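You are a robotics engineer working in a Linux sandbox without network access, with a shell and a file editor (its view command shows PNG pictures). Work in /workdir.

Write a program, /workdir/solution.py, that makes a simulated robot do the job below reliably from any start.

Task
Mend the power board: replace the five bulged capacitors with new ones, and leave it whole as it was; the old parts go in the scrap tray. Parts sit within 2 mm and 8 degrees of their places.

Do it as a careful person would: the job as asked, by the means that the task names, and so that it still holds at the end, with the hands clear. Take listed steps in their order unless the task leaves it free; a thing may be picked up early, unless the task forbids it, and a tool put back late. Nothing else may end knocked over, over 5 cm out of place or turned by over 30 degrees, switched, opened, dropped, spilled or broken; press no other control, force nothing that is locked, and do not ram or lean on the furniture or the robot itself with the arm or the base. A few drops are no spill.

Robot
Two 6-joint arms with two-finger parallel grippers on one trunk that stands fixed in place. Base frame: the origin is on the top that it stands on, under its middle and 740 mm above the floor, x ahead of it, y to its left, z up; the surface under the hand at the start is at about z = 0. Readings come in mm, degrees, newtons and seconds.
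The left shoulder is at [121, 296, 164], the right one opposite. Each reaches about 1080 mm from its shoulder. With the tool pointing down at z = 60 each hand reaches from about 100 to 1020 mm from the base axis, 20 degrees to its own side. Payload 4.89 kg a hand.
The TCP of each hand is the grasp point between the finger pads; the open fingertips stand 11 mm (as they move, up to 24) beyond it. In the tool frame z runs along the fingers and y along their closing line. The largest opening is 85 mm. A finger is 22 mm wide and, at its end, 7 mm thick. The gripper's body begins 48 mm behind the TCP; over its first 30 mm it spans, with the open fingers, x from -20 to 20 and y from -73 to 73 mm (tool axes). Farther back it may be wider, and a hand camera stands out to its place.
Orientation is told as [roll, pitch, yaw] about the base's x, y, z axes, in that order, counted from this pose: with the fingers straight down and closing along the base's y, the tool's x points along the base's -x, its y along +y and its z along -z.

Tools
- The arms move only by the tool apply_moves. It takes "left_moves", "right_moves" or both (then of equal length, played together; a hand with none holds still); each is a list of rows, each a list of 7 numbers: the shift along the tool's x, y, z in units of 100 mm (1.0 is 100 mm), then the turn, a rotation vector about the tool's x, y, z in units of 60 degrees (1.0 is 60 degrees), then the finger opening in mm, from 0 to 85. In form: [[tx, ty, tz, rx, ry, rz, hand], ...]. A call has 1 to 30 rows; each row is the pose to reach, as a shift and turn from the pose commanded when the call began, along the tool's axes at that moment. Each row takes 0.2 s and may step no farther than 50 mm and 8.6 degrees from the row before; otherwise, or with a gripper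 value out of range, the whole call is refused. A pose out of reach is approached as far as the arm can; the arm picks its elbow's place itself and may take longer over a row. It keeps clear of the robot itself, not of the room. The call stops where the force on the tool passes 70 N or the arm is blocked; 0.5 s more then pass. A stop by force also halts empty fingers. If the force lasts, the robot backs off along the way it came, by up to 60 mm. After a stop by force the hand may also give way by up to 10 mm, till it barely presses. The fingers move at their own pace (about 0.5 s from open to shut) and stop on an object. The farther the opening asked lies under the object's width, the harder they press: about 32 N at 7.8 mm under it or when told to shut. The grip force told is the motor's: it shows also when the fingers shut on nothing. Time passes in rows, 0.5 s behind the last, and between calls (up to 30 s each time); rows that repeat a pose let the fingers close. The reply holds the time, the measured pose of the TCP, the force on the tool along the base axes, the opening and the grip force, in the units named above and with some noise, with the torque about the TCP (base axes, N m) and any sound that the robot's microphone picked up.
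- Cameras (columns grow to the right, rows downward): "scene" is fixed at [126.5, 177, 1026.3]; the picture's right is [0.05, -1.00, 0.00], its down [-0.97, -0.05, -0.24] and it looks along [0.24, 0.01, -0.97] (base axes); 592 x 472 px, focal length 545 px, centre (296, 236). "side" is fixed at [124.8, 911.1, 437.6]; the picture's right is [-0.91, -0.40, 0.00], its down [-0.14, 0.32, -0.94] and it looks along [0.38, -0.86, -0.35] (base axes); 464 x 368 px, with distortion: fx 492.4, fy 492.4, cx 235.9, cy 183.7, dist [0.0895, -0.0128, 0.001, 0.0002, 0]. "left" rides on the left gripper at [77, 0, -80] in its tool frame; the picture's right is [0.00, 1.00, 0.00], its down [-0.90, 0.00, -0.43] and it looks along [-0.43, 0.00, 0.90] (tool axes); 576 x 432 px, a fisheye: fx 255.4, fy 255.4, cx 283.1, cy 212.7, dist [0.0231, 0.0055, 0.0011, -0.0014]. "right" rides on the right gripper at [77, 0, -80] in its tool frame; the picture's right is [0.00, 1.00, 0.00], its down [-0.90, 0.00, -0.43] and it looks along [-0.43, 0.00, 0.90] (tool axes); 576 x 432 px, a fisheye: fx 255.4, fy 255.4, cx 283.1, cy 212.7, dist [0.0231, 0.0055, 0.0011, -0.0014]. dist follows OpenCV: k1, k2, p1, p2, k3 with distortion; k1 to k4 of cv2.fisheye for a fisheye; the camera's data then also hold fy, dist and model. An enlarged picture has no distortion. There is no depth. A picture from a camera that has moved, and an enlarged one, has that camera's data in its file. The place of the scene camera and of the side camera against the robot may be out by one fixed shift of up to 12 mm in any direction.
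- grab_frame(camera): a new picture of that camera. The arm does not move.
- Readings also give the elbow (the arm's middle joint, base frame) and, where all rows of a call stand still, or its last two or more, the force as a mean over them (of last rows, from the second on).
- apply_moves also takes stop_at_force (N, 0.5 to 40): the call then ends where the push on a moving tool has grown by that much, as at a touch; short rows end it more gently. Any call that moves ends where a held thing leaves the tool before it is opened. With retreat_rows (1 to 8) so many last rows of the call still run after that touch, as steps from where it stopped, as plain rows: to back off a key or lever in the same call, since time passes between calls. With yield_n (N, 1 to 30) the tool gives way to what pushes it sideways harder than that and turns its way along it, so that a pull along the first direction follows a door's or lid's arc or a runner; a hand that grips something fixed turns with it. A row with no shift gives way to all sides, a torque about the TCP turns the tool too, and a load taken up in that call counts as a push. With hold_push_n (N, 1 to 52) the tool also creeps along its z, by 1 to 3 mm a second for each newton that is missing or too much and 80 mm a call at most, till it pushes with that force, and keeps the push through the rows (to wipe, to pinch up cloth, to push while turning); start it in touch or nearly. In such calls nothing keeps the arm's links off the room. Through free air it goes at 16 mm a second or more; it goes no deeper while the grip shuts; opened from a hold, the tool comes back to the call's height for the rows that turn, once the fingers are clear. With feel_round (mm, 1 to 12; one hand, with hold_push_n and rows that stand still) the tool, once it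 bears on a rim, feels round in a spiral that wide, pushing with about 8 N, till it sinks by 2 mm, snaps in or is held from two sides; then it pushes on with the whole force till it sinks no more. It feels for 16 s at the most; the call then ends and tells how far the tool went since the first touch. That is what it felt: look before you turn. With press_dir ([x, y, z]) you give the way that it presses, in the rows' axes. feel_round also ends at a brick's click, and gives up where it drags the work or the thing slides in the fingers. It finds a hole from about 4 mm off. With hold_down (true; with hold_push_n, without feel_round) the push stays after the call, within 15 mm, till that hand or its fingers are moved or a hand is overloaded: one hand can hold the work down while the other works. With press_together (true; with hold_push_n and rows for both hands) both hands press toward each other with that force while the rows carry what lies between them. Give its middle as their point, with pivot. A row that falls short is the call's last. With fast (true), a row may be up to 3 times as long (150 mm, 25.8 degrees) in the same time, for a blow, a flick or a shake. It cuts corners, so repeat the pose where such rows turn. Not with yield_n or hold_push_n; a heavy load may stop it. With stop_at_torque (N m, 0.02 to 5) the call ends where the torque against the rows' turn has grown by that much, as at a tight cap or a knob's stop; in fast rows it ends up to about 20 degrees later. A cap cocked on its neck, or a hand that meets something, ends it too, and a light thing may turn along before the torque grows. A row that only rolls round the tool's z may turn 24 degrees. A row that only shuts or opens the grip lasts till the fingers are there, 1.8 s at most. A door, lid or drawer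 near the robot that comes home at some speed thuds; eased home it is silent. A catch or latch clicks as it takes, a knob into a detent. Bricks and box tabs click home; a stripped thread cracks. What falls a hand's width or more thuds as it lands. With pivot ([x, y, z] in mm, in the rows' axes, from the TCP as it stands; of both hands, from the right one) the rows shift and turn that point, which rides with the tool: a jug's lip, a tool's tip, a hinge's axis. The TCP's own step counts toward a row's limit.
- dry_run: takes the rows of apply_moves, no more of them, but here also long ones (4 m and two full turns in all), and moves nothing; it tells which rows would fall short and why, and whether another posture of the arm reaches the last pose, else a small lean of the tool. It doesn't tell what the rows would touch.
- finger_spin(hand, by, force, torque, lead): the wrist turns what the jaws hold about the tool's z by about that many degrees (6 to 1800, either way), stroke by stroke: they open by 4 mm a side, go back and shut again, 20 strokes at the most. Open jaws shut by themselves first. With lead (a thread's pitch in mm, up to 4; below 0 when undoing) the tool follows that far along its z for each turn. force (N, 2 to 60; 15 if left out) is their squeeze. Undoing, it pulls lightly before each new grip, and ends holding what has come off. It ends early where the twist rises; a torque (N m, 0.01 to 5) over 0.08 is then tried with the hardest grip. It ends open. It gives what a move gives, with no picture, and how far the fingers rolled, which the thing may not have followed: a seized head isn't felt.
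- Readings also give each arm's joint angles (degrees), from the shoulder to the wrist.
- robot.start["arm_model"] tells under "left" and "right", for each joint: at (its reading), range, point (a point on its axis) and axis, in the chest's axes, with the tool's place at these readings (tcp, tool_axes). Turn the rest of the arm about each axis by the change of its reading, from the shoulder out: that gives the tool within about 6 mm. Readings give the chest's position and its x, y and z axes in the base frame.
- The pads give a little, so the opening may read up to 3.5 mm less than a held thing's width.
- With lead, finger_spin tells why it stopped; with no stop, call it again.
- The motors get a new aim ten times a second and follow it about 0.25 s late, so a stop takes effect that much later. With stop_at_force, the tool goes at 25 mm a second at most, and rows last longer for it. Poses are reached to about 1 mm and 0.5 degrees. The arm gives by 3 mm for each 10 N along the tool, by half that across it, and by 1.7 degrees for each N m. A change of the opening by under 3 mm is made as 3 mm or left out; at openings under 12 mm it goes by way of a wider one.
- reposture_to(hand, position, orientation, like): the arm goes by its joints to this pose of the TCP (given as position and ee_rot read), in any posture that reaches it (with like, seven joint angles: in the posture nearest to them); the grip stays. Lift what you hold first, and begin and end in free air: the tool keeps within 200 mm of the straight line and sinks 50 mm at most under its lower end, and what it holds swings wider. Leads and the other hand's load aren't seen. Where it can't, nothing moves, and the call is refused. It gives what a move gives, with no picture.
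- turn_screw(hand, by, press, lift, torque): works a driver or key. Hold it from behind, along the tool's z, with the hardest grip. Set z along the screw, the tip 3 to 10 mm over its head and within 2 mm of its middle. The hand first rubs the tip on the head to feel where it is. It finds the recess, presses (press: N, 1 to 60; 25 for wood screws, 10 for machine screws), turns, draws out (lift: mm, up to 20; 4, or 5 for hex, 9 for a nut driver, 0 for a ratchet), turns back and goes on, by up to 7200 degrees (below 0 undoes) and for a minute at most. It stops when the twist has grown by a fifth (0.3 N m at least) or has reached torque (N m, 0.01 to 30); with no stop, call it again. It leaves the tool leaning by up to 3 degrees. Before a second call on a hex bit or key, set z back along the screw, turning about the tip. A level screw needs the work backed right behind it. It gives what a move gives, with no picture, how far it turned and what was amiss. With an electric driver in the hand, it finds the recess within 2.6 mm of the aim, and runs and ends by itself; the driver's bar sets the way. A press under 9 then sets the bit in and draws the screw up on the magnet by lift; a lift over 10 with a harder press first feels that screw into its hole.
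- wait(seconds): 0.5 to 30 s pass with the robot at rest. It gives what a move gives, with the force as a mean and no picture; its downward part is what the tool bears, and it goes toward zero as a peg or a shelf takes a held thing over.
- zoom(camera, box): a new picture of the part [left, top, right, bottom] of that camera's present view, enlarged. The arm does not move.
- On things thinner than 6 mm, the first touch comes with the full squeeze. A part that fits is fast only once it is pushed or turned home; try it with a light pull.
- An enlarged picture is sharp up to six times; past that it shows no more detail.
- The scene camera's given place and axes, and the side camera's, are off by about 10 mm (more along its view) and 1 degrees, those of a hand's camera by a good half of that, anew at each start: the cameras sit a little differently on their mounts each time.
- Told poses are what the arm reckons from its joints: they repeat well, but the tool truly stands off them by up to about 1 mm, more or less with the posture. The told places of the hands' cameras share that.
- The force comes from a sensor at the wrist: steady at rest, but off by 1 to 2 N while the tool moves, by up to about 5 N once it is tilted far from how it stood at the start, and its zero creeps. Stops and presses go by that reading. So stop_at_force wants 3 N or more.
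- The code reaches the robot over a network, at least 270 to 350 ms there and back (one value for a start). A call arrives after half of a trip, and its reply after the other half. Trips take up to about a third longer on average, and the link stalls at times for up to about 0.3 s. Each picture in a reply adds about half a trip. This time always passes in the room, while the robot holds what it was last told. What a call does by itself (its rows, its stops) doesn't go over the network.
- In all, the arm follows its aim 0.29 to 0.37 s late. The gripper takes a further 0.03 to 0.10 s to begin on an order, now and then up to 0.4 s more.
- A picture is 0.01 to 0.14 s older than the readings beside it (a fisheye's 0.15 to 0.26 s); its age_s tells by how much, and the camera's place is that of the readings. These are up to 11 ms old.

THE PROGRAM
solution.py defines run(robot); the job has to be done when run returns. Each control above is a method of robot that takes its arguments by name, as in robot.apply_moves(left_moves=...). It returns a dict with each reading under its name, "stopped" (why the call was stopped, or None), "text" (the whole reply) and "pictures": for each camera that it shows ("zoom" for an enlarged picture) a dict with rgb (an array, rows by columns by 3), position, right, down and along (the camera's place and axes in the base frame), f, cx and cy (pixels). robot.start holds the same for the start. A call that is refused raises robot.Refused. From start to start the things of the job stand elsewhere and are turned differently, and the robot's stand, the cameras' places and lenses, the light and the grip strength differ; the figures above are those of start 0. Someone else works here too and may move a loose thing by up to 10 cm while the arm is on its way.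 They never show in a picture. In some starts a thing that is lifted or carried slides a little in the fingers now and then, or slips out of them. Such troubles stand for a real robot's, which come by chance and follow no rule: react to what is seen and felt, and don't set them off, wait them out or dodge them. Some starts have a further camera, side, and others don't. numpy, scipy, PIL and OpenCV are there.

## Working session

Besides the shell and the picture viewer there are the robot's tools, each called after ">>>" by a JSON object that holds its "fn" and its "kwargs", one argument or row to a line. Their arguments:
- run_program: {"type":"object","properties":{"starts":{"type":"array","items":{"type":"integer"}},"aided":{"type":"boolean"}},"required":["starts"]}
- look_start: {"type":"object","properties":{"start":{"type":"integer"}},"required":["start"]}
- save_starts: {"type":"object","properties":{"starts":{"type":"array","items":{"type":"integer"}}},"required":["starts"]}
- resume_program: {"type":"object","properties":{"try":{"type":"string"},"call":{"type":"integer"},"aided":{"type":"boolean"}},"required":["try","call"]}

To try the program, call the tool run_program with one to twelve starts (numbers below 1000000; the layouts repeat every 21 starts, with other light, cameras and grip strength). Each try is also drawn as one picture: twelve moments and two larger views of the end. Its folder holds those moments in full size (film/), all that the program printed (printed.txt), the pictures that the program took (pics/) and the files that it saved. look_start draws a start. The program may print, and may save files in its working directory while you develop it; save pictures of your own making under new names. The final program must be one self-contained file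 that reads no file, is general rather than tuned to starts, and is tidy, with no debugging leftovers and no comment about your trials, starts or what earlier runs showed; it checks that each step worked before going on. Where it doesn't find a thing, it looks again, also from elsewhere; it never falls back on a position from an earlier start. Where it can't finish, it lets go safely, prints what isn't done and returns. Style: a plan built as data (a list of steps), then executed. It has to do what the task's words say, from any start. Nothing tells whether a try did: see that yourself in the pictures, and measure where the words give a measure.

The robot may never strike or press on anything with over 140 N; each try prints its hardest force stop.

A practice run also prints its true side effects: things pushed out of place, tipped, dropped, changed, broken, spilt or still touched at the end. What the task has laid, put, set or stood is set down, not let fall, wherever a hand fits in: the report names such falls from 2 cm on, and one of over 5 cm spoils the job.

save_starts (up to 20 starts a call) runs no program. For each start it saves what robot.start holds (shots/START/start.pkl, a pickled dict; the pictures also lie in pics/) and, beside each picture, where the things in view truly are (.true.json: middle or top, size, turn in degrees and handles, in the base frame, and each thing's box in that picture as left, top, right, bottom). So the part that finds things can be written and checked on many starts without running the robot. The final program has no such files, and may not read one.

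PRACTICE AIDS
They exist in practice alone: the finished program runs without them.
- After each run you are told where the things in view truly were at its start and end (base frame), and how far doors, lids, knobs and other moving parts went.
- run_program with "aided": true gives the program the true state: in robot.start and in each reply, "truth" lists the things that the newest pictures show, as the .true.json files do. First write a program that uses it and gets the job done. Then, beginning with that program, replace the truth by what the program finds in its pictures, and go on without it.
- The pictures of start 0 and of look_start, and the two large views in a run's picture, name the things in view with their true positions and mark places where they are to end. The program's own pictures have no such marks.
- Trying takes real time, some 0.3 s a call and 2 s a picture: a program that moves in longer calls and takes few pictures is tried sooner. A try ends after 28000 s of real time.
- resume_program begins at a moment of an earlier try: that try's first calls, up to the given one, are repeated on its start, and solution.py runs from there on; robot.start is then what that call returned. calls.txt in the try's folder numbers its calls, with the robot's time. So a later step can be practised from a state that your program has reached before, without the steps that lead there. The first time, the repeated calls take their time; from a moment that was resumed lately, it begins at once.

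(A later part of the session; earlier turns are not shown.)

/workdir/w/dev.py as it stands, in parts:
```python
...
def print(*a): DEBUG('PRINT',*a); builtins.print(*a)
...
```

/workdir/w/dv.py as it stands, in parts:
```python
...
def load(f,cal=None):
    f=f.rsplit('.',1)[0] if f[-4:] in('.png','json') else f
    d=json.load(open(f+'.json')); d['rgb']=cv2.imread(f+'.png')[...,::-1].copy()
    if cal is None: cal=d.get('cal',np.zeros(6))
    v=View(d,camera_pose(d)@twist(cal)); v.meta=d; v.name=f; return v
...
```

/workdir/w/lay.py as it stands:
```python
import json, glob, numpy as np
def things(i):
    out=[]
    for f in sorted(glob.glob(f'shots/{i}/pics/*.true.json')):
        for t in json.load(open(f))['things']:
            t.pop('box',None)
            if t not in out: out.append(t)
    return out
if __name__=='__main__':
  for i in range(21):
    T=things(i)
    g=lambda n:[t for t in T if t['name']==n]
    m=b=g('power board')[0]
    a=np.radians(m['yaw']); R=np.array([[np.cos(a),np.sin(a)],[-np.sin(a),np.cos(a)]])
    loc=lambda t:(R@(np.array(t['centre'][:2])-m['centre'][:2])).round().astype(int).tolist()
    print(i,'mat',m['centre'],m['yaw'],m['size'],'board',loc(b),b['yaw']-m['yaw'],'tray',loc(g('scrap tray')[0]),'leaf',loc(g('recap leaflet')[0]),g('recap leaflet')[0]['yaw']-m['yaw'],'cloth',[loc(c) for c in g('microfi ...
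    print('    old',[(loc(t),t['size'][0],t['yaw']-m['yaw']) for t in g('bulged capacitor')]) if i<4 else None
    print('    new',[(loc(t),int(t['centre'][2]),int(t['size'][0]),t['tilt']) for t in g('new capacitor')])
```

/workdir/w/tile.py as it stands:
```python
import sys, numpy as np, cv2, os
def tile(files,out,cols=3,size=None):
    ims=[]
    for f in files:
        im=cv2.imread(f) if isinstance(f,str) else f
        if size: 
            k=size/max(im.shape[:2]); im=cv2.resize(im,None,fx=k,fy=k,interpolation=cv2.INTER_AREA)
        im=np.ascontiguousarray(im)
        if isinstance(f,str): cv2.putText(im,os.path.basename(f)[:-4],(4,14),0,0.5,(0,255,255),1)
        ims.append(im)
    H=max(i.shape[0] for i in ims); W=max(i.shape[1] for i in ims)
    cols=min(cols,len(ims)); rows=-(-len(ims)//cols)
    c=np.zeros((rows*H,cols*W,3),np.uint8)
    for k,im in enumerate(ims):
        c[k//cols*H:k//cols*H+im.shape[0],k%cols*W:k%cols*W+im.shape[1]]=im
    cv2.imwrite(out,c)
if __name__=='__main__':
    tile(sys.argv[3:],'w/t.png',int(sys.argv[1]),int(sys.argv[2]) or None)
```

```bash
cd /workdir; cat src/f_bench.py
```

```text
# ---------------------------------------------------------------- the bench: what stands where

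def cheapest(cost, count):
    order = np.argsort(cost)[:count]
    return order[np.isfinite(cost[order])]


class Bench:
    """What is known of the things on the table, and the looks that find it out."""

    def __init__(self, robot):
        self.robot, self.arm, self.idle_arm = robot, Arm(robot, "right"), Arm(robot, "left")
        self.hub = np.array([330.0, 60.0, 0.0])      # the middle of the arm's working area
        self.board = self.mat = self.tray = self.leaflet = None
        self.holders, self.loose = [], []
        self.is_old = {socket: True for socket in SOCKETS}      # the sockets that hold a part
        self.fixed = {"robot": [Cylinder(pose(self.idle_arm.base * (1, 1, 0)), 85, 0, 230),
                                Cylinder(pose(), 70, 0, 140), Cylinder(pose((-85, 0, 0)), 35, 0, 900)]}
        self.cloth = []
        self.note_walls(1000, self.arm.base[1] - 110)

    def seat(self, socket, old=False):
        """The part as it sits in the socket."""
        return Part(socket.size, old, self.board @ flat(socket.x, socket.y, socket.stripe, PCB_TOP + socket.size.length / 2))

    def seated(self):
        return [] if self.board is None else [self.seat(socket, old) for socket, old in self.is_old.items()]

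    @staticmethod
    def bodies(parts, but):
        return [solid for part in parts if not but or norm(part.centre - but.centre) > 8 for solid in part.solids()]

    def hard(self, but=None):
        return [solid for solids in self.fixed.values() for solid in solids] + self.bodies(self.seated(), but)

    def solids(self, but=None):
        return self.hard(but) + self.bodies(self.loose, but) + self.cloth

    def way_to(self, end):
        return self.arm.route(end, self.solids(), self.hub)

    def travel(self, way):
        """Goes along a way; if the arm is held up, it comes back a little."""
        arm, start = self.arm, self.arm.aim
        if not way:
            raise OutOfReach("there is no clear way")
        if arm.play(way + way[-1:]) or norm(place_of(arm.at - way[-1])) > 5:
            reached = norm(untwist(inv(arm.at) @ np.array(way)), axis=1).argmin()
            arm.play(arm.line(arm.aim, way[reached - 2] if reached > 1 else start, 20))
            raise Trouble("the arm was held up on its way")

    def look(self, target, radius, far, side=0.0, slant=0.0, yaw=None):
        """A picture of a ball round the target, from about this far, this side and this slant off the vertical."""
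        arm = self.arm
        sides, slants, farther, spin, up, aside = combinations(
            side + np.arange(0, 360, 30), (0.1, 15, 28, 40), (1, 1.25), range(0, 360, 30), (12, 20, 28), (-20, 0, 20))
        outward = turn(heading(sides + 90), slants)[:, :3, 2]
        poses = (frame(target + outward * (far * farther)[:, None], -outward, X)
                 @ turn(UP, spin) @ turn(Y, aside) @ turn(X, -up) @ inv(arm.mount))
        wide = min(np.degrees(np.arctan(radius / far)), 30)
        cost = (between(outward, turn(heading(side + 90), slant)[:3, 2]) + arm.effort(poses) + 30 * (farther - 1)
                + between(poses[:, :3, 2], -UP) / 6 + abs(aside) / 10
                + np.maximum(np.hypot(up, aside) + wide - 45, 0) + np.maximum(wide - up - 6, 0) / 2)
        if yaw is not None:
            cost += abs(wrap(bearing(-poses[:, :3, 0]) - yaw)) / 2
        poses = poses[cheapest(np.where(arm.reaches(poses), cost, np.inf), 3000)]
        for first in range(0, len(poses), 150):
            batch = poses[first:first + 150]
            for end in batch[arm.room(batch, self.solids()) > 15][:3]:
                way = self.way_to(end)
                if way and arm.allows(way):
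                    self.travel(way)
                    return arm.snap(target, radius) if radius < far else arm.snap()
        raise OutOfReach("no place to look from")

    def make_room(self):
        """Raises both hands over everything, and swings the idle arm back beside the trunk."""
        for arm in (self.arm, self.idle_arm):
            arm.play(arm.line(arm.aim, pose((*arm.aim[:2, 3], 380), TOOL_DOWN)))
        idle, stops = self.idle_arm, [self.idle_arm.aim]
        for swing in np.linspace(idle.side * idle.joints(idle.aim)[0], 164, 10):
            reach = np.interp(swing, (90, 164), (280, 330))
            x, y, _ = idle.base + reach * heading(swing) + idle.side * idle.offset * heading(swing + 90)
            stops.append(flat(x, y, swing, 380) @ pose(axes=TOOL_DOWN))
        idle.play([T for a, b in zip(stops, stops[1:]) for T in idle.line(a, b)])
        _, centres, radii = idle.solve(idle.at)
        self.fixed["idle arm"] = [Cylinder(pose(centre), r, -r, r) for centre, r in zip(centres, radii)]

    def overviews(self):
        """Wide pictures of the table, from its middle first and then from round about."""
        for shift in ((-30, -30, 0), (-40, 270, 0), (-170, 100, 0), (-20, -270, 0), (150, 420, 0), (150, -420, 0)):
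            with suppress(OutOfReach):
                yield self.look(self.hub + shift, 600, 450, yaw=0)

    def find_board(self):
        """Finds the board and the leaflet, and learns from the board's marks how the camera sits on the hand."""
        for view in self.overviews():
            poses, scores = locate(view, BOARD_LOOK, pose(view.position * (1, 1, 0)), 400)
            if scores[0] > 0.5:
                break
        else:
            raise Trouble("the board is not in sight")
        self.place_board(poses[0])
        self.note_surroundings(view)
        middle = carry(self.board, (0, 0, PCB_TOP))
        views = [self.look(middle, 135, 240, *stance) for stance in ((90, 28, -90), (180, 28, -30), (0, 15, 0), (-90, 28, 90))]
        board, self.arm.mount_error = adjust(views, self.board, self.arm.mount_error, 1.0)
        self.place_board(board)
        view.at = view.told @ twist(self.arm.mount_error)
        self.note_surroundings(view)

    def place_board(self, at):
        self.board, self.fixed["board"] = at, [Box(at, *corners) for corners in BOARD_BOXES]

    def note_walls(self, far, right):
        """Keeps the arm within the table's far and right edges, where walls may stand."""
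        self.fixed["walls"] = [Box(pose(), (far, -2000, 0), (2000, 2000, 2000)),
                               Box(pose(), (-2000, -2000, 0), (2000, right, 2000))]

    def note_surroundings(self, view):
        points = grid(0, 1000, -900, 600, 0, 4)
        table = points[ndimage.binary_opening(view.sample(points, view.colours["green"]) > 0.5, np.ones((9, 9)))]
        self.note_walls(table[:, 0].max(initial=self.hub[0] + 300), table[:, 1].min(initial=self.arm.base[1] - 110) + 5)
        DEBUG("walls", table[:, 0].max(), table[:, 1].min())
        poses, scores = locate(view, LEAFLET_LOOK, self.board, 400)
        if scores[0] > 0.6:
            half = np.array([LEAFLET_WIDTH, LEAFLET_LENGTH]) / 2
            self.leaflet = poses[0] @ LEAFLET_FACE
            self.fixed["leaflet"] = [Box(self.leaflet, (*-half, -120), (*half, 0))]
        self.mat = locate(view, MAT_LOOK, self.board, 120, 40)[0][0]
        self.fixed["mat"] = [slab(self.mat, MAT, MAT_TOP)]
        self.note_tray(view, self.board, 400)

    def note_tray(self, view, around, reach):
        poses, scores = locate(view, TRAY_LOOK, around, reach)
        if scores[0] > 0.6:
            self.tray, (x, y) = poses[0], np.array(TRAY) / 2 - 2
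            self.fixed["tray"] = [slab(self.tray, TRAY, TRAY_FLOOR)] + [
                slab(self.tray @ pose(side * middle), size, TRAY_RIM)
                for side in (-1, 1) for middle, size in ((x * X, (4, TRAY[1])), (y * Y, (TRAY[0], 4)))]
        return scores[0] > 0.6

    def find_tray(self):
        if self.tray is None and not any(self.note_tray(view, self.board, 500) for view in self.overviews()):
            raise Trouble("the tray is not in sight")

    def in_tray(self, part):
        return np.all(abs(carry(inv(self.tray), part.centre)) < (TRAY[0] / 2 - 8, TRAY[1] / 2 - 8, TRAY_RIM + 8))

    @staticmethod
    def blobs(view, shade, height, least, most):
        """The middles of a map's patches, seen on a level plane, with an area in these bounds; the densest first."""
        points = grid(-330, 330, -330, 330, height, 2) + view.position * (1, 1, 0)
        shade = view.sample(points, shade)
        labels, count = ndimage.label(ndimage.binary_closing(shade > 0.5, iterations=2))
        density = np.array(ndimage.maximum(blurred(shade, 3), labels, range(count + 1)))
        patches = (points[labels == k] for k in np.argsort(-density) if k and density[k] > 0.2)
        return [cells.mean(0) for cells in patches if least < 4 * len(cells) < most]

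    def find_holders(self):
        """Finds the holders, and the cloth, on the transformer's side of the board."""
        view = self.look(carry(self.mat, (-260, 0, 0)), 600, 330)
        points = carry(self.mat, grid(-700, 500, -400, 400, 10, 4))
        cloth = ndimage.binary_opening(view.sample(points, view.colours["yellow"]) > 0.5, iterations=2)
        cloth &= distance(self.fixed["board"], points + 10 * UP) > 19
        self.cloth = [Heap(points, cloth, 20), Heap(points, ndimage.binary_erosion(cloth, iterations=3), 50)]
        view, found = self.arm.snap(carry(self.mat, (-220, 0, 0)), 135), []
        for spot in self.blobs(view, view.colours["dark"], HOLDER_TOP, 400, 2400):
            if self.fixed["mat"][0].distance(spot) < HOLDER_TOP and distance(self.fixed["board"], spot) > 5:
                poses, scores = locate(view, HOLDER_LOOK, pose((*spot[:2], self.mat[2, 3]), self.mat[:3, :3]), 12, 45)
                found.append((poses[0], scores[0]))
        self.fixed["holders"] = [slab(at, (HOLDER_SIDE,) * 2, HOLDER_TOP) for at, score in found if score > 0.45]
        self.holders = [(at, score) for at, score in found if score > 0.65]
        DEBUG("holders", np.array([(*carry(inv(self.mat), place_of(at))[:2], score) for at, score in found]))
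        if not self.holders:
            raise Trouble("no holder is in sight")

    def inspect(self, spot, old):
        """Looks at a place from three sides, and notes the loose parts there."""
        first = bearing(place_of(self.arm.at @ self.arm.mount) - spot)
        views = [self.look(spot, 75, 190, first + side, 28) for side in (0, 120, 240)]
        known = [part for part in self.seated() if part.old == old]
        found = [part.moved(pose(UP * np.clip(-distance(self.hard(), part.lowest), 0, 2)))
                 for part in find_parts(views, old, spot, 51, known)]
        self.loose = found + [part for part in self.loose if part.old != old or (
            norm((part.centre - spot)[:2]) > 40 and all(norm(part.centre - new.centre) > 18 for new in found))]

    def unexplained(self, view, old):
        """The places where a wide picture shows sleeves of one kind that belong to no known part."""
        shade = view.colours["old" if old else "new"].copy()
        for part in self.seated() + self.loose:
            view.blot(shade, part.centre + 1.25 * (part.hull() - part.centre))
        if "leaflet" in self.fixed:
            view.blot(shade, carry(self.leaflet, patch(-210, 210, -125, 155, 0, 140)))
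        return self.blobs(view, shade, 15, 120, 6000)

    def missing(self, old):
        """How many parts of one kind are neither in their sockets nor at a known place."""
        return len(SOCKETS) - sum(part.old == old for part in self.seated() + self.loose)

    def find_loose(self, old):
        """Searches the table till all the parts of one kind are accounted for."""
        views, tried = self.overviews(), []
        while self.missing(old) > 0 and (view := next(views, None)):
            DEBUG("spots", np.round(self.unexplained(view, old)))
            here = []
            while self.missing(old) > 0:
                spots = [spot for spot in self.unexplained(view, old)
                         if sum(norm(spot - other) < 20 for other in tried + 2 * here) < 2]
                if not spots:
                    break
                here.append(spots[0])
                with suppress(OutOfReach):
                    self.inspect(spots[0], old)
            tried += here
```

```bash
cd /workdir; cat src/g_job.py
```

```text
# ---------------------------------------------------------------- grasps

# How far the hand may lean near the table: away from its camera (above 0) and toward it (below 0).
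LEAN_AWAY, LEAN_TOWARD = 55.0, -35.0
FROM_ABOVE = pose(axes=TOOL_DOWN)
# Where the pins feel for a holder's hole, one place after the other.
HOLE_SEARCH = ((0, 0), (3, 0), (-3, 0), (0, -3), (0, 3), (3, -3), (-3, -3), (-3, 3), (3, 3), (6, 0), (-6, 0))


def side_grasps(part):
    """Tool poses that grip the can across, with their lean against its axis and the length that the pads touch."""
    half, tip = part.size.length / 2, fingertip(2 * part.size.radius)
    leans = (-90, -70, -55, -45, LEAN_TOWARD, -20, 0, 20, 35, 45, LEAN_AWAY, 70, 90)
    end, roll, lean, bite, margin = combinations((0, 180), range(0, 360, 10), leans, (4, 6, 8, 11), (0.3, 0.55, 0.85))
    across, along = PAD_HALF_WIDTH * abs(heading(lean)[:, :2]).T
    tips = np.stack([np.where(lean < 0, -1, 1) * (across - bite), 0 * lean, along + (margin - 1) * half], -1)
    local = turn(UP, roll) @ pose(tips) @ turn(Y, lean) @ FROM_ABOVE @ pose(-tip * UP)
    axis = carry(inv(local), np.arange(0.5 - half, half)[:, None] * UP)
    touch = np.sum((abs(axis[..., 0]) < PAD_HALF_WIDTH) & (axis[..., 2] < tip), 1)
    level = frame(part.centre, part.axis, np.cross(UP, part.axis) + 1e-6 * part.at[:3, 1])
    return level @ turn(Y, end) @ local, lean + end, np.minimum(touch, 2.5 * bite)


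def end_grasps(part):
    """Tool poses that grip a lying part from lid to pins."""
    tip = fingertip(part.size.length + PIN_LENGTH)
    flip, lean, bite, shift = combinations((0, 180), range(-30, 31, 15), (4, 7), (-4, 0, 4))
    level = frame(part.centre - part.axis * PIN_LENGTH / 2, part.axis, np.cross(UP, part.axis) + 1e-6 * part.at[:3, 1])
    return (frame(place_of(level), level[:3, 0], part.axis) @ turn(Y, lean) @ turn(UP, flip)
            @ pose(np.stack([shift, 0 * shift, bite - tip], -1)))


def fitting_grasps(part):
    """Tool poses that grip the part from its top, with its stripe toward the camera, and a cost for each."""
    depth, roll = combinations((20, 17, 14), (0, -12, 12, -24, 24))
    height = part.size.length / 2 - depth + fingertip(2 * part.size.radius)
    return part.at @ turn(UP, 180 + roll) @ pose(height[:, None] * UP) @ FROM_ABOVE, (20 - depth) / 1.5 + abs(roll) / 4


def backed_off(T, by):
    """The pose moved upward in the plane of the finger pads."""
    y = T[..., :3, 1]
    return pose(by * unit(UP - y * y[..., 2:])) @ T


def raised(T, by):
    return pose(by * UP) @ T


def shortfall(values, wanted):
    return np.maximum(wanted - values, 0)


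# ---------------------------------------------------------------- the job

class Job(Bench):
    """The handling: each step works from what is known, so it can be tried again after trouble."""

    HOVER = 32.0

    def __init__(self, robot):
        super().__init__(robot)
        self.failed_grasps, self.used_spots = [], []

    def grasp_options(self, part):
        """Rows of (cost, pose, width, opening) for taking the part, the best for what comes next first."""
        poses, lean, touch = side_grasps(part)
        cost = 1.2 * shortfall(touch, 20) + np.where(touch < 9, np.inf, 0)
        if part.old:
            cost += shortfall(abs(wrap(2 * lean) / 2), np.where(wrap(2 * lean) > 0, LEAN_AWAY, -LEAN_TOWARD)) / 2
        else:
            cost += 25 + np.where((lean < LEAN_TOWARD) | (lean > LEAN_AWAY), 30, np.maximum(lean / 10, -lean / 5))
        kinds = [(poses, cost, 2 * part.size.radius)]
        if abs(part.tilt - 90) < 20:
            kinds.append((end_grasps(part), 65, part.size.length + PIN_LENGTH))
        if not part.old:
            kinds.append((*fitting_grasps(part), 2 * part.size.radius))
        hard, loose, cloth = ([solid for solid in solids if solid.distance(part.centre) < 70]
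                              for solids in (self.hard(part), self.bodies(self.loose, part), self.cloth))
        options = []
        for (poses, cost, width), gap in product(kinds, (6.0, 2.5)):
            opening, slant = width + 2 * gap, between(poses[:, :3, 2], -UP)
            cost = cost + 6 - gap + slant / 20 + shortfall(35, slant) / 4 + 15 * abs(poses[:, 2, 1]) + self.arm.effort(poses) / 5
            for failed in self.failed_grasps:
                cost += 12 * (norm(untwist(inv(failed) @ poses), axis=1) < 15)
            keep = cheapest(np.where((slant < 60) & (abs(poses[:, 2, 1]) < 0.6) & self.arm.reaches(poses), cost, np.inf), 2500)
            poses, cost = poses[keep], cost[keep]
            room = np.minimum(Arm.finger_room(poses, opening, hard), Arm.finger_room(poses, width, hard))
            nudge = np.minimum(*(Arm.finger_room(backed_off(poses, by), opening, loose) for by in (0, 8)))
            cost += (np.where((room < 0.8) | (nudge < -5), np.inf, 0) + 4 * shortfall(room, 3) + 6 * shortfall(nudge, 2.5)
                     + 2 * shortfall(Arm.finger_room(poses, opening, cloth), 3))
            keep = cheapest(cost, 700)
            poses, cost = poses[keep], cost[keep]
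            if len(keep):
                room = self.arm.body_room(poses, opening, self.hard(part) + loose)
                cost += np.where(room < 1.5, np.inf, shortfall(room, 8))
                options += [(cost[k], poses[k], width, opening) for k in cheapest(cost, 40)]
        return sorted(options, key=lambda option: option[0])

    def take(self, parts):
        """Grips whichever of the parts is the easiest; each comes with an extra cost."""
        arm, refused = self.arm, []
        options = [(cost + extra, part, *rest) for part, extra in parts for cost, *rest in self.grasp_options(part)]
        for cost, part, grasp, width, opening in sorted(options, key=lambda option: option[0]):
            if all(norm(untwist(inv(other) @ grasp)) > 15 for other in refused):
                arm.opening = opening
                way = self.way_to(backed_off(grasp, self.HOVER))
                if way and arm.allows(way + [grasp]):
                    break
                refused.append(grasp)
        else:
            raise OutOfReach("no part can be gripped where it lies")
        DEBUG("take", part, "cost", cost, "opening", opening, "slant", between(grasp[:3, 2], -UP), "lean", between(grasp[:3, 2], -part.axis), "roll", grasp[2, 1], "refused", len(refused))
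        self.travel(way)
        self.loose = [other for other in self.loose if other is not part]
        seen = self.confirm(part)
        grasp = pose((seen.centre - part.centre) * (1, 1, 0)) @ grasp
        if arm.play(arm.line(arm.aim, backed_off(grasp, self.HOVER - 5)) + arm.line(backed_off(grasp, self.HOVER - 5), grasp, 5), stop_at_force=7):
            if norm(place_of(arm.at - grasp)) > 4:
                self.failed_grasps.append(grasp)
                raise Trouble("the fingers met something on their way down")
            arm.play([backed_off(arm.aim, 1)])
        arm.set_fingers(0)
        DEBUG("grip", arm.read("gripper_width"), width, arm.read("gripper_force"), arm.read("force"))
        if not width - 4 - PIN_LENGTH * (width > part.size.length) < arm.read("gripper_width") < width + 2:
            self.failed_grasps.append(grasp)
            arm.set_fingers(opening)
            raise Trouble("the fingers did not close on the part")
        held = seen.moved(inv(arm.at))
        arm.held, arm.grip_width = held.moved(pose(-Y * held.centre[1] * (width < part.size.length))), width

    def confirm(self, part):
        """The part as a picture from here shows it, if it still is where it is thought to be."""
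        seen = follow(part, self.arm.snap(part.centre, 42), pose(part.centre), (2, 2, 0.4, 1.5, 1.5, 4))
        DEBUG("confirm", seen, seen.centre - part.centre, between(seen.axis, part.axis))
        if seen.score < 0.6 or norm(seen.centre - part.centre) > 5 or between(seen.axis, part.axis) > 12:
            raise Trouble("a part is not where it was")
        return seen

    def measure_held(self):
        """Finds how the part sits in the fingers. Returns the picture, or None if the part cannot be made out."""
        arm = self.arm
        view = arm.snap(arm.held.moved(arm.at).centre, 38)
        view.of_grip = True
        part = arm.held.moved(arm.at)
        held = find_in_grip(part, view, arm.at).moved(inv(arm.at))
        DEBUG("held", held, held.centre - arm.held.centre, between(held.axis, arm.held.axis), DBG[:2])
        if held.score < 0.6:
            return None
        arm.held = held
        return view

    def lift(self, by=HOVER):
        self.arm.play(self.arm.line(self.arm.aim, backed_off(self.arm.aim, by), 12))

    def let_go(self):
        """Opens the fingers a little and lifts them clear; returns the part as it was left."""
        arm = self.arm
        part, arm.held = arm.held.moved(arm.at), None
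        arm.set_fingers(arm.grip_width + 10)
        self.lift()
        return part

    def set_down(self, places, cost, clear, shifts=((0, 0),)):
        """Puts the held part at the best of these poses, well clear of other things; returns it as it was let go."""
        arm, held = self.arm, self.arm.held
        poses, opening = places @ inv(held.at), arm.grip_width + 10
        hull = carry(poses, held.hull())
        hull[..., 2] = np.maximum(hull[..., 2], hull[..., 2].min(1, keepdims=True) + 12)
        solids = self.solids()
        space = np.minimum(distance(solids, hull).min(1) / 12, distance(self.bodies(self.loose, None), hull + 0 * UP, False).min(1) / clear)
        cost = cost + 30 * shortfall(space, 1) + arm.effort(poses) / 4 + norm(place_of(poses - arm.aim), axis=1) / 80
        keep = cheapest(np.where(arm.reaches(poses) & (space > 0.1), cost, np.inf), 1500)
        poses, cost = poses[keep], cost[keep]
        body, fingers = arm.body_room(poses, opening, solids), arm.finger_room(poses, opening, solids)
        cost += np.where((body < 2) | (fingers < 0.5), np.inf, 0) + 1.5 * shortfall(body, 10) + 2 * shortfall(fingers, 5)
        for k in cheapest(cost, 12):
            way = self.way_to(raised(poses[k], 22))
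            if way and arm.allows(way + [poses[k]]):
                break
        else:
            raise OutOfReach("there is no room to set the part down")
        DEBUG("set_down", held.moved(poses[k]), "cost", cost[k], "body", body[k], "fingers", fingers[k], "slant", between(poses[k][:3, 2], -UP))
        self.travel(way)
        self.measure_held()
        planned, now = held.moved(poses[k]), arm.held.moved(poses[k])
        righting = turn(np.cross(now.axis, planned.axis), between(now.axis, planned.axis))
        goal = pose(planned.centre) @ righting @ pose(-now.centre) @ poses[k]
        if min(arm.body_room(goal, opening, solids), arm.finger_room(goal, opening, solids)) < -1:
            raise Trouble("the part has shifted in the fingers")
        for shift in shifts:
            aim = pose(carry(frame(0 * UP, UP, goal[:3, 1]), (*shift, 0))) @ goal
            arm.play(arm.line(arm.aim, raised(aim, 9), 8))
            arm.play(arm.line(arm.aim, raised(aim, -1.5), 1.5), False, stop_at_force=4)
            DEBUG("down", place_of(arm.at - goal), arm.read("force"))
            if (arm.at - goal)[2, 3] < 2.7:
                return self.let_go()
        raise Trouble("the part met something on its way down")

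    def lying_poses(self, spots, tilts):
        """Poses of the held part resting on the spots with the jaws level, and by how much each is not lying flat."""
        held = self.arm.held
        slants = np.arange(LEAN_TOWARD, LEAN_AWAY + 1, 1.0)
        off_flat = abs(between(carry(turn(Y, slants) @ FROM_ABOVE, [held.axis])[:, 0], UP) - 90)
        best = slants[np.argmin(off_flat + abs(slants) / 5)]
        index, yaw, share = combinations(range(len(spots)), range(0, 360, 30), tilts)
        turns = turn(UP, yaw) @ turn(Y, best * share) @ FROM_ABOVE @ pose(axes=held.at[:3, :3])
        lowest = carry(turns, replace(held, at=pose()).hull())[..., 2].min(1, keepdims=True)
        return pose(spots[index.astype(int)] - lowest * UP) @ turns, abs(between(turns[:, :3, 2], UP) - 90)

    def lay_in_tray(self):
        self.find_tray()
        view = self.look(carry(self.tray, (0, 0, TRAY_FLOOR)), 600, 200)
        if not self.note_tray(view, self.tray, 130):
            self.tray = None
            raise Trouble("the tray is not where it was")
        floor = carry(self.tray, grid(10 - TRAY[0] / 2, TRAY[0] / 2 - 10, 10 - TRAY[1] / 2, TRAY[1] / 2 - 10, 22, 2))
        covered = ndimage.binary_opening(view.sample(floor, view.colours["red"]) < 0.5, iterations=2)
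        self.fixed["scrap"] = [Heap(floor, covered, TRAY_FLOOR + 2 * LARGE.radius)]
        DEBUG("tray", untwist(inv(self.board) @ self.tray), covered.sum() * 4)
        spots = patch(-36, 36, -60, 60, TRAY_FLOOR, 12)
        places, off_flat = self.lying_poses(carry(self.tray, spots), (1, 0.7, 0.35))
        self.set_down(places, off_flat / 2, 12)

    def lay_aside(self):
        """Lays the held part down where the hand can lean over its top to take it again."""
        arm = self.arm
        spots = np.vstack([patch(-290, -150, -110, 110, MAT_TOP, 20), patch(-240, 60, -200, -170, 0, 30)])
        places, off_flat = self.lying_poses(carry(self.mat, spots), (1,))
        level = turn(UP, 180 + bearing(places[:, :3, 2]))
        again = pose(place_of(places)) @ level @ turn(Y, LEAN_TOWARD) @ FROM_ABOVE @ pose(-22 * UP)
        cost = off_flat + 2 * shortfall(arm.body_room(again, arm.grip_width + 12, self.solids()), 12)
        cost += shortfall(arm.joints(raised(again, self.HOVER))[:, 2], 45)
        cost = np.where(arm.reaches(again) & arm.reaches(raised(again, self.HOVER)), cost, 90)
        cost += sum(6 * (norm(place_of(places) - spot, axis=1) < 30) for spot in self.used_spots)
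        part = self.set_down(places, cost, 30)
        self.used_spots.append(part.centre)
        return part

    def stand_on_holder(self):
        holders, scores = map(np.array, zip(*self.holders))
        index, yaw = combinations(range(len(holders)), range(0, 360, 15)).astype(int)
        places = holders[index] @ pose((HOLDER_TOP + self.arm.held.size.length / 2) * UP) @ turn(UP, yaw)
        return self.set_down(places, 60 * (1 - scores[index]), 25, HOLE_SEARCH)

    def put_down(self):
        """Frees the hand: an old part goes in the tray, a new one on a holder if the grip allows."""
        held = self.arm.held
        if held.old:
            return self.lay_in_tray()
        lean = np.degrees(np.arctan2(held.axis[0], -held.axis[2]))
        can_stand = abs(held.axis[1]) < 0.3 and LEAN_TOWARD - 5 < lean < LEAN_AWAY + 7
        self.loose.append(self.confirm(self.stand_on_holder() if can_stand else self.lay_aside()))

    def take_out(self, socket):
        """Pulls the old part out of the socket and lays it in the tray."""
        arm = self.arm
        if socket not in self.is_old:
            return self.lay_in_tray() if arm.held else self.gather_old_parts()
        self.take([(self.seat(socket, True), 0)])
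        del self.is_old[socket]
        if arm.play(arm.line(arm.aim, raised(arm.aim, 14), 3), False, stop_at_force=35):
            self.is_old[socket] = True
            self.let_go()
            raise Trouble("the old part does not come out")
        self.lift(12)
        self.lay_in_tray()

    def gather_old_parts(self):
        """Looks for all the old parts that are out, and brings those that are not in the tray there."""
        if self.arm.held:
            self.put_down()
        self.loose = [part for part in self.loose if not part.old]
        self.find_loose(True)
        lost = self.missing(True) > 0
        self.loose = [part for part in self.loose if not (part.old and self.in_tray(part))]
        while strays := [(part, 0) for part in self.loose if part.old]:
            self.take(strays)
            self.lift()
            self.lay_in_tray()
        if lost:
            print("Not every old part could be made out in the tray, but none lies elsewhere.")

    def find_new_parts(self):
        self.find_loose(False)

    def take_new_part(self, size):
        """Takes a new part of this size, or another one that lies in its way."""
        self.find_new_parts()
        right = [part for part in self.loose if not part.old and part.size == size]
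        if not right:
            raise Trouble(f"no {size.name} new part is in sight")
        blocking = [part for part in self.loose if part not in right and part.tilt > 10
                    and any(norm(part.centre - other.centre) < 50 for other in right)]
        self.take([(part, 0) for part in right] + [(part, 20) for part in blocking])
        self.lift()

    def fit(self, socket):
        """Brings a new part into the grip from above, by way of a holder, and presses it into the socket."""
        for _ in range(8):
            if socket in self.is_old:
                return self.check_seat(socket)
            if not self.arm.held:
                self.take_new_part(socket.size)
            held = self.arm.held
            if not held.old and held.size == socket.size and held.tilt > 168 and between(held.at[:3, 0], X) < 32:
                self.press_in(socket)
            else:
                self.put_down()
        raise Trouble("the part does not come to stand")

    def sight_socket(self, socket):
        """The pose that a part takes in the socket, from a picture of its empty footprint."""
        seat, half = self.seat(socket).at, socket.size.radius + 6
        foot = seat @ pose(-UP * socket.size.length / 2)
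        view = self.arm.snap(place_of(foot), half + 12)
        middle, fit = match(view, foot, footprint(socket.size), (half, half), 6)
        DEBUG("socket", socket.name, middle - place_of(foot), fit)
        if fit < 0.6:
            raise Trouble("the socket is not where it was, or not empty")
        return pose(middle - place_of(foot)) @ seat

    def press_in(self, socket):
        arm = self.arm
        self.travel(self.way_to(raised(self.seat(socket).at @ inv(arm.held.at), 2 * socket.size.radius + 42)))
        seat = self.sight_socket(socket)
        for height in (16, PIN_LENGTH + 2.5):
            view = self.measure_held()
            if not (view and shows_stripe(arm.held.moved(arm.at), view)):
                raise Trouble("the part and its stripe cannot be made out in the fingers")
            hover = raised(seat, height) @ inv(arm.held.at)
            arm.play(arm.line(arm.aim, hover, 15) + [hover])
        DEBUG("hover", untwist(inv(seat) @ arm.at @ arm.held.at))
        arm.play([arm.aim] * 2, hold_push_n=19, feel_round=3)
        DEBUG("press", untwist(inv(seat) @ arm.at @ arm.held.at), arm.heard, [l[-20:] for l in arm.reply["text"].splitlines() if "first touch" in l])
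        snapped, proud = "snap" in arm.heard and "pop" not in arm.heard, (arm.at @ arm.held.at - seat)[2, 3]
        if not snapped and proud > PIN_LENGTH - 2.3:
            raise Trouble("the pins did not find their holes")
        self.is_old[socket] = False
        self.let_go()
        if not snapped or proud > 0.5:
            self.push_home(seat @ pose(UP * socket.size.length / 2))

    def push_home(self, lid):
        """Presses on the part's lid with the shut fingers."""
        arm = self.arm
        touching = pose(place_of(lid) + UP * fingertip(0), arm.aim[:3, :3])
        arm.play(arm.line(arm.aim, raised(touching, 12), 15))
        arm.set_fingers(0)
        arm.play([raised(touching, 3)] * 2)
        arm.play([arm.aim] * 12, hold_push_n=30)
        snapped, proud = "snap" in arm.heard, (arm.at - touching)[2, 3]
        DEBUG("press lid", snapped, proud, arm.read("force"))
        self.lift()
        arm.set_fingers(40)
        if not snapped and proud > 1:
            raise Trouble("the part did not snap in")

    def check_seat(self, socket):
        """Looks whether the new part sits in the socket; if not, it counts as loose again."""
        seat = self.seat(socket)
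        view = self.look(seat.centre, 42, 170, bearing(seat.at[:3, 0]), 15)
        seen = follow(seat, view, pose(seat.centre), (2, 2, 0.4, 1.5, 1.5, 4))
        off = untwist(inv(seat.at) @ seen.at)
        DEBUG("seat", socket.name, seen, off, shows_stripe(seen, view))
        if seen.score < 0.6 or norm(off[:3]) > 4 or norm(off[3:]) > 10:
            del self.is_old[socket]
            raise Trouble("the new part does not sit in its socket")

    def withdraw(self):
        self.travel(self.way_to(pose(self.hub + 250 * UP, TOOL_DOWN)))

    def survey_again(self):
        """Forgets where things stand, frees the hand and looks at everything anew."""
        self.find_board()
        self.find_holders()
        if self.arm.held:
            self.put_down()
        self.loose = []
        self.find_new_parts()

    def attempt(self, name, step, *arguments):
        """Runs a step till it works, with a new survey after every second failure. Tells whether it did."""
        for failures in range(TRIES):
            try:
                if failures and self.arm.aim[2, 3] < 90:
                    self.lift()
                if failures and failures % 2 == 0 and self.holders:
                    self.survey_again()
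                DEBUG("STEP", name)
                step(self, *arguments)
                return True
            except (Trouble, self.robot.Refused) as trouble:
                print(f"{name}: {trouble}")
        return False

    def give_up(self):
        if self.arm.held:
            self.put_down()
        self.withdraw()


TRIES = 9
PLAN = [
    ("make room", Job.make_room),
    ("find the board", Job.find_board),
    ("find the tray", Job.find_tray),
    ("find the holders", Job.find_holders),
    ("find the new parts", Job.find_new_parts),
    *[(f"put the old {socket.name} in the tray", Job.take_out, socket) for socket in reversed(SOCKETS)],
    ("count the old parts in the tray", Job.gather_old_parts),
    *[(f"fit a new {socket.name}", Job.fit, socket) for socket in SOCKETS],
    ("withdraw", Job.withdraw),
]


def run(robot):
    job = Job(robot)
    for done, step in enumerate(PLAN):
        if not job.attempt(*step):
            job.attempt("let go", Job.give_up)
            print("Not done:", "; ".join(name for name, *_ in PLAN[done:]))
            return
    print("All five capacitors are replaced.")
```

```bash
cd /workdir; cut -c1-220 runs/020_start21/log.txt | head -70; ls runs/020_start21 | head -30; cat runs/020_start21/bench.json | python3 -c "import json,sys; d=json.load(sys.stdin); print(d['leaflet'])"
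```

```text
[    0 c0 p-1] STEP make room
[    1 c4 p-1] STEP find the board
[   14 c7 p0] walls 728.00 -580.00
[   33 c19 p4] adjust [350.4   35.67  -0.12  -0.01   0.02 -89.53] [-4.76  5.14  1.66 -0.12  0.33 -0.05] [7, 6, 9, 9]
[   33 c19 p4] walls 736.00 -576.00
[   33 c19 p4] STEP find the tray
[   33 c19 p4] STEP find the holders
[   40 c23 p6] holders [[-177.11   56.65    1.  ] [-176.71  -22.97    1.  ] [-251.53   71.83    1.  ] [-251.22    6.99    1.  ] [-251.16  -58.02    1.  ]]
[   40 c23 p6] STEP find the new parts
[   49 c26 p7] spots [[457. 265.  15.] [514. 140.  15.] [431. 331.  15.] [603. 163.  15.]]
[   62 c35 p10] found <new large [455.7 258.1  18.2] tilt 89.3 hd -104 sc 0.93> <new small [431.  327.7  14.4] tilt 92.2 hd 48 sc 0.69> [(0.93, 'l'), (0.69, 's')]
[   71 c43 p12]   stopped: the force on the tool passed its limit at 89 N (the readings are from 
[   77 c44 p12] PRINT find the new parts: the arm was held up on its way
[   77 c44 p12] STEP find the new parts
[   82 c47 p12] PRINT find the new parts: the arm was held up on its way
[   85 c50 p13] walls 736.00 -576.00
[  103 c62 p17] adjust [350.47  35.58  -0.1    0.     0.02 -89.39] [-4.68  5.13  1.42 -0.11  0.36 -0.18] [7, 6, 9, 10]
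[  103 c62 p17] walls 736.00 -576.00
[  110 c66 p19] holders [[-251.2    73.21    1.  ] [-176.58  -21.57    1.  ] [-176.22   58.11    1.  ] [-251.06  -56.21    1.  ] [-251.04    8.6     1.  ]]
[  119 c69 p20] spots [[456. 266.  15.] [513. 140.  15.] [430. 331.  15.]]
[  132 c78 p23] found <new large [455.5 258.3  18.2] tilt 89.5 hd -103 sc 0.95> <new small [430.9 328.1  14.4] tilt 90.2 hd -133 sc 0.81> [(0.95, 'l'), (0.81, 's')]
[  141 c86 p25]   stopped: the force on the tool passed its limit at 90 N (the readings are from 
[  147 c87 p25] PRINT find the new parts: the arm was held up on its way
[  147 c87 p25] STEP find the new parts
[  153 c90 p25] PRINT find the new parts: the arm was held up on its way
[  155 c93 p26] walls 736.00 -576.00
[  173 c105 p30] adjust [350.44  35.69   0.03   0.01   0.04 -89.31] [-4.71  4.98  1.37 -0.16  0.41 -0.25] [7, 6, 9, 10]
[  173 c105 p30] walls 736.00 -576.00
[  180 c109 p32] holders [[-176.93   58.7     1.  ] [-251.48   74.13    1.  ] [-177.14  -20.58    1.  ] [-251.47  -55.34    1.  ] [-251.61    9.32    1.  ]]
[  189 c112 p33] spots [[457. 266.  15.] [514. 141.  15.] [431. 332.  15.] [619. 146.  15.]]
[  202 c121 p36] found <new large [455.6 258.4  18.3] tilt 88.8 hd -103 sc 0.92> <new small [430.7 327.9  14.6] tilt 92.9 hd 49 sc 0.72> [(0.92, 'l'), (0.72, 's')]
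[  212 c129 p38]   stopped: the force on the tool passed its limit at 88 N (the readings are from 
[  217 c130 p38] PRINT find the new parts: the arm was held up on its way
[  217 c130 p38] STEP find the new parts
[  223 c133 p38] PRINT find the new parts: the arm was held up on its way
[  225 c136 p39] walls 736.00 -580.00
[  244 c148 p43] adjust [350.3   35.68  -0.02  -0.     0.05 -89.71] [-4.7   5.06  1.34 -0.15  0.3   0.12] [7, 6, 9, 10]
[  244 c148 p43] walls 732.00 -576.00
[  251 c152 p45] holders [[-250.89   70.77    1.  ] [-176.09   55.93    1.  ] [-175.9   -23.66    1.  ] [-250.44    6.23    1.  ] [-250.47  -58.12    1.  ]]
[  259 c155 p46] spots [[458. 266.  15.] [514. 140.  15.] [433. 332.  15.] [619. 139.  15.]]
[  272 c164 p49] found <new large [455.7 258.2  18.3] tilt 88.8 hd -104 sc 0.91> <new small [431.4 327.8  14.7] tilt 92.5 hd 48 sc 0.70> [(0.91, 'l'), (0.7, 's')]
[  282 c172 p51]   stopped: the force on the tool passed its limit at 87 N (the readings are from 
[  287 c173 p51] PRINT find the new parts: the arm was held up on its way
[  287 c173 p51] STEP find the new parts
[  293 c176 p51] PRINT find the new parts: the arm was held up on its way
[  295 c179 p52] walls 732.00 -576.00
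[  313 c191 p56] adjust [350.48  35.66   0.16   0.01  -0.   -89.87] [-4.46  5.23  1.24 -0.13  0.2   0.25] [7, 6, 9, 10]
[  313 c191 p56] walls 732.00 -576.00
[  320 c195 p58] holders [[-176.71   55.59    1.  ] [-251.06   70.73    1.  ] [-176.75  -23.84    1.  ] [-250.93    6.01    1.  ] [-250.74  -58.78    1.  ]]
[  329 c198 p59] spots [[458. 265.  15.] [513. 139.  15.] [433. 331.  15.]]
[  342 c207 p62] found <new large [455.9 258.4  18.2] tilt 89.0 hd -104 sc 0.95> <new small [431.8 328.5  14.3] tilt 90.2 hd -133 sc 0.81> [(0.95, 'l'), (0.81, 's')]
[  357 c216 p65] found <new large [512.2 138.3  14.1] tilt 90.1 hd -20 sc 0.94> [(0.94, 'l')]
[  364 c219 p66] spots [[302. 371.  15.] [367. 377.  15.]]
[  375 c228 p69] found <new small [301.  372.3  10.3] tilt 91.1 hd 69 sc 0.94> [(0.94, 's'), (0.3, 's')]
[  388 c237 p72] found <new small [366.8 377.9  10.6] tilt 90.5 hd 49 sc 0.89> <new small [301.1 372.1  10.3] tilt 90.3 hd 69 sc 0.90> [(0.89, 's'), (0.9, 's')]
[  388 c237 p72] STEP find the new parts
[  388 c237 p72] STEP put the old C5 in the tray
[  388 c238 p72] take <old small [312.7 -48.4  33.1] tilt 0.0 hd -158 sc 0.00> cost 3.45 opening 34.00 slant 35.00 lean 35.00 roll 0.00 refused 0
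[  397 c240 p73] confirm <old small [312.4 -48.6  32.9] tilt 0.4 hd 1 sc 0.92> [-0.23 -0.17 -0.21] 0.38
[  401 c242 p73] grip 21.80 22.00 25.20 [-0.2, -0.4, -0.7]
[  401 c243 p73]    heard: pop
[  409 c247 p74] tray [221.28  -0.64  -0.    -0.     0.   179.9 ] 0
[  409 c248 p74] set_down <old small [ 326.4 -197.6   22.7] tilt 73.6 hd -90 sc 0.92> cost 11.34 body 20.97 fingers 5.54 slant 38.50
[  414 c250 p75] held <old small [-0.6 -0.4 19.6] tilt 145.2 hd 180 sc 0.87> [ 0.16 -0.42 -0.37] 0.33 [0.87 0.72]
[  419 c252 p75] down [-0.29  0.28 -1.32] [0.8, 1.0, 3.6]
[  422 c254 p75] STEP put the old C4 in the tray
[  422 c255 p75] take <old small [342.6  -2.4  33.2] tilt 0.0 hd -158 sc 0.00> cost 4.03 opening 34.00 slant 35.01 lean 35.00 roll 0.00 refused 0
[  430 c257 p76] confirm <old small [342.7  -2.4  32.8] tilt 0.5 hd 53 sc 0.86> [ 0.16 -0.07 -0.39] 0.47
[  435 c259 p76] grip 22.10 22.00 24.90 [1.6, 1.1, 1.2]
[  435 c260 p76]    heard: pop
bench.json
calls.txt
d000_overviews.json
d000_overviews.png
d001_find_board.json
d001_find_board.png
d002_find_board.json
d002_find_board.png
d003_find_board.json
d003_find_board.png
d004_find_board.json
d004_find_board.png
d005_find_holders.json
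d005_find_holders.png
d006_find_holders.json
d006_find_holders.png
d007_overviews.json
d007_overviews.png
d008_inspect.json
d008_inspect.png
d009_inspect.json
d009_inspect.png
d010_inspect.json
d010_inspect.png
d011_inspect.json
d011_inspect.png
d012_inspect.json
d012_inspect.png
d013_overviews.json
d013_overviews.png
[[0.006089743339953348, 0.4999907286714628, -0.8660093453702639, 634.3223474728625], [-0.9999814573411117, 0.0030448716699821863, -0.005273872434923486, 8.12771264289715], [0.0, 0.8660254037839146, 0.5000000000009067, 132.5018867789389], [0.0, 0.0, 0.0, 1.0]]
```

```bash
cd /workdir; cat w/dv.py; cat w/show.py; cat w/ed.py
```

```text
import glob,json,sys,time,os,pickle
sys.path.insert(0,'/workdir/w')
from tile import tile
from lay import things
for _f in sorted(glob.glob('/workdir/src/*.py')): exec(compile(open(_f).read(),_f,'exec'))
np.set_printoptions(suppress=True,precision=2,linewidth=200)
def load(f,cal=None):
    f=f.rsplit('.',1)[0] if f[-4:] in('.png','json') else f
    d=json.load(open(f+'.json')); d['rgb']=cv2.imread(f+'.png')[...,::-1].copy()
    if cal is None: cal=d.get('cal',np.zeros(6))
    v=View(d,camera_pose(d)@twist(cal)); v.meta=d; v.name=f; return v
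def bgr(v): return np.ascontiguousarray(v.rgb[...,::-1].astype(np.uint8))
def dots(im,v,P,c=(0,255,255),r=1):
    for u in v.project(np.reshape(P,(-1,3))):
        if np.abs(u).max()<5000: cv2.circle(im,tuple(int(round(x*16)) for x in u),r*16,c,-1,cv2.LINE_AA,4)
    return im
def named(T,n): return [t for t in T if t['name']==n]
S9=[1,2,3,4,5,8,10,12,13,14,15,16]
# usage: show.py RUN COLS SIZE n n n   : tiles pictures with the prior (red) and the refit (yellow)
from dv import *
SZ={'large':LARGE,'small':SMALL}
def get(run,n): return load(glob.glob(f'/workdir/runs/{run}/d{int(n):03d}_*.png')[0])
def prior(v):
    p=v.meta.get('part'); return p and Part(SZ[p[0]],p[1],np.array(p[2]))
if __name__=='__main__':
    run=sys.argv[1]; ims=[]
    for n in sys.argv[4:]:
        if ':' in n: run,n=n.split(':')
        v=get(run,n); im=bgr(v); p=prior(v)
        if p: dots(im,v,carry(p.at,edges(p,v,12)[0]),(0,0,255))
        cv2.putText(im,run[4:]+' '+os.path.basename(v.name),(5,20),0,.7,(0,255,255),2); ims.append(im)
    tile(ims,'/workdir/w/t.png',int(sys.argv[2]),int(sys.argv[3]))
def sub(f,a,b,n=1):
    p='/workdir/'+(f if '/' in f else 'src/'+f); s=open(p).read()
    assert s.count(a)==n,(f,a[:60],s.count(a)); open(p,'w').write(s.replace(a,b))
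def cut(f,a,z,b):
    p='/workdir/'+(f if '/' in f else 'src/'+f); s=open(p).read()
    assert s.count(a)==1,(f,a[:60],s.count(a)); i=s.index(a); j=s.index(z,i) if z else len(s); open(p,'w').write(s[:i]+b+s[j:])
```

```bash
cd /workdir; sed -n 38,48p runs/020_start21/calls.txt | cut -c1-400; ls runs/020_start21 | grep -v '^d[0-9]'; cd w; python3 -c "
from dv import *
for n in (0,7,11,12):
    v=load(glob.glob(f'../runs/020_start21/d{n:03d}_*.png')[0]); print(v.name, np.array(v.meta['tool']))
T=load('../runs/020_start21/d000_overviews').meta['truth']
for t in T: print({k:x for k,x in t.items() if k!='box'})
"; python3 show.py 020_start21 2 600 0 11 12 13
```

```text
38 67.4 s zoom
39 68.1 s dry_run
40 71.3 s apply_moves
41 71.7 s zoom
42 72.4 s dry_run
43 75.5 s apply_moves
44 77.0 s apply_moves
45 77.6 s dry_run
46 80.5 s apply_moves
47 82.3 s apply_moves
48 82.8 s dry_run
bench.json
calls.txt
film
film.png
log.txt
pics
printed.txt
solution.py
../runs/020_start21/d000_overviews [[ -1.     0.    -0.09 367.59]
 [  0.     1.    -0.    30.2 ]
 [  0.09  -0.    -1.   363.07]
 [  0.     0.     0.     1.  ]]
../runs/020_start21/d007_overviews [[ -1.    -0.    -0.1  362.4 ]
 [ -0.     1.    -0.    34.21]
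 [  0.1   -0.    -1.   362.46]
 [  0.     0.     0.     1.  ]]
../runs/020_start21/d011_inspect [[ -0.5    0.85   0.15 528.95]
 [  0.78   0.52  -0.35 140.34]
 [ -0.38  -0.07  -0.92 134.1 ]
 [  0.     0.     0.     1.  ]]
../runs/020_start21/d012_inspect [[ -0.99   0.1    0.02 535.82]
 [  0.1    0.99   0.07  72.05]
 [ -0.02   0.07  -1.   103.6 ]
 [  0.     0.     0.     1.  ]]
{'name': 'new capacitor', 'centre': [509.0, 140.0, 15.0], 'size': [29.0, 29.0, 46.0], 'yaw': 70.0, 'tilt': 90, 'foot_top_z': [0.0, 29.0]}
{'name': 'new capacitor', 'centre': [456.0, 261.0, 19.0], 'size': [29.0, 29.0, 46.0], 'yaw': -14.0, 'tilt': 90, 'foot_top_z': [4.0, 33.0]}
{'name': 'new capacitor', 'centre': [434.0, 331.0, 15.0], 'size': [22.0, 22.0, 36.0], 'yaw': 39.0, 'tilt': 90, 'foot_top_z': [4.0, 26.0]}
{'name': 'new capacitor', 'centre': [300.0, 370.0, 11.0], 'size': [22.0, 22.0, 36.0], 'yaw': -112.0, 'tilt': 90, 'foot_top_z': [0.0, 22.0]}
{'name': 'new capacitor', 'centre': [365.0, 376.0, 11.0], 'size': [22.0, 22.0, 36.0], 'yaw': -41.0, 'tilt': 90, 'foot_top_z': [-2.0, 24.0]}
{'name': 'bulged capacitor', 'centre': [382.0, 58.0, 35.0], 'size': [29.0, 29.0, 46.0], 'yaw': -90.0, 'tilt': 0, 'foot_top_z': [13.0, 58.0]}
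{'name': 'bulged capacitor', 'centre': [322.0, 58.0, 35.0], 'size': [29.0, 29.0, 46.0], 'yaw': -90.0, 'tilt': 0, 'foot_top_z': [13.0, 58.0]}
{'name': 'bulged capacitor', 'centre': [390.0, -2.0, 30.0], 'size': [22.0, 22.0, 36.0], 'yaw': -90.0, 'tilt': 0, 'foot_top_z': [13.0, 48.0]}
{'name': 'bulged capacitor', 'centre': [342.0, -2.0, 30.0], 'size': [22.0, 22.0, 36.0], 'yaw': -90.0, 'tilt': 0, 'foot_top_z': [13.0, 48.0]}
{'name': 'bulged capacitor', 'centre': [312.0, -48.0, 30.0], 'size': [22.0, 22.0, 36.0], 'yaw': -90.0, 'tilt': 0, 'foot_top_z': [13.0, 48.0]}
{'name': 'scrap', 'top': [350.0, -186.0, 8.0], 'size': [134.0, 184.0], 'yaw': -90.0}
{'name': 'power board', 'centre': [350.0, 36.0, 37.0], 'size': [240.0, 148.0, 66.0], 'yaw': -90.0, 'tilt': 0, 'foot_top_z': [4.0, 70.0]}
{'name': 'recap kit mat', 'centre': [350.0, 36.0, 6.0], 'size': [640.0, 280.0, 11.0], 'yaw': -90.0, 'tilt': 0, 'foot_top_z': [0.0, 11.0]}
{'name': 'recap leaflet', 'centre': [637.0, 44.0, 133.0], 'size': [420.0, 193.0, 265.0], 'yaw': -91.0, 'tilt': 0, 'foot_top_z': [0.0, 265.0]}
{'name': 'scrap tray', 'centre': [350.0, -186.0, 17.0], 'size': [140.0, 190.0, 25.0], 'yaw': -90.0, 'tilt': 0, 'foot_top_z': [4.0, 29.0]}
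```

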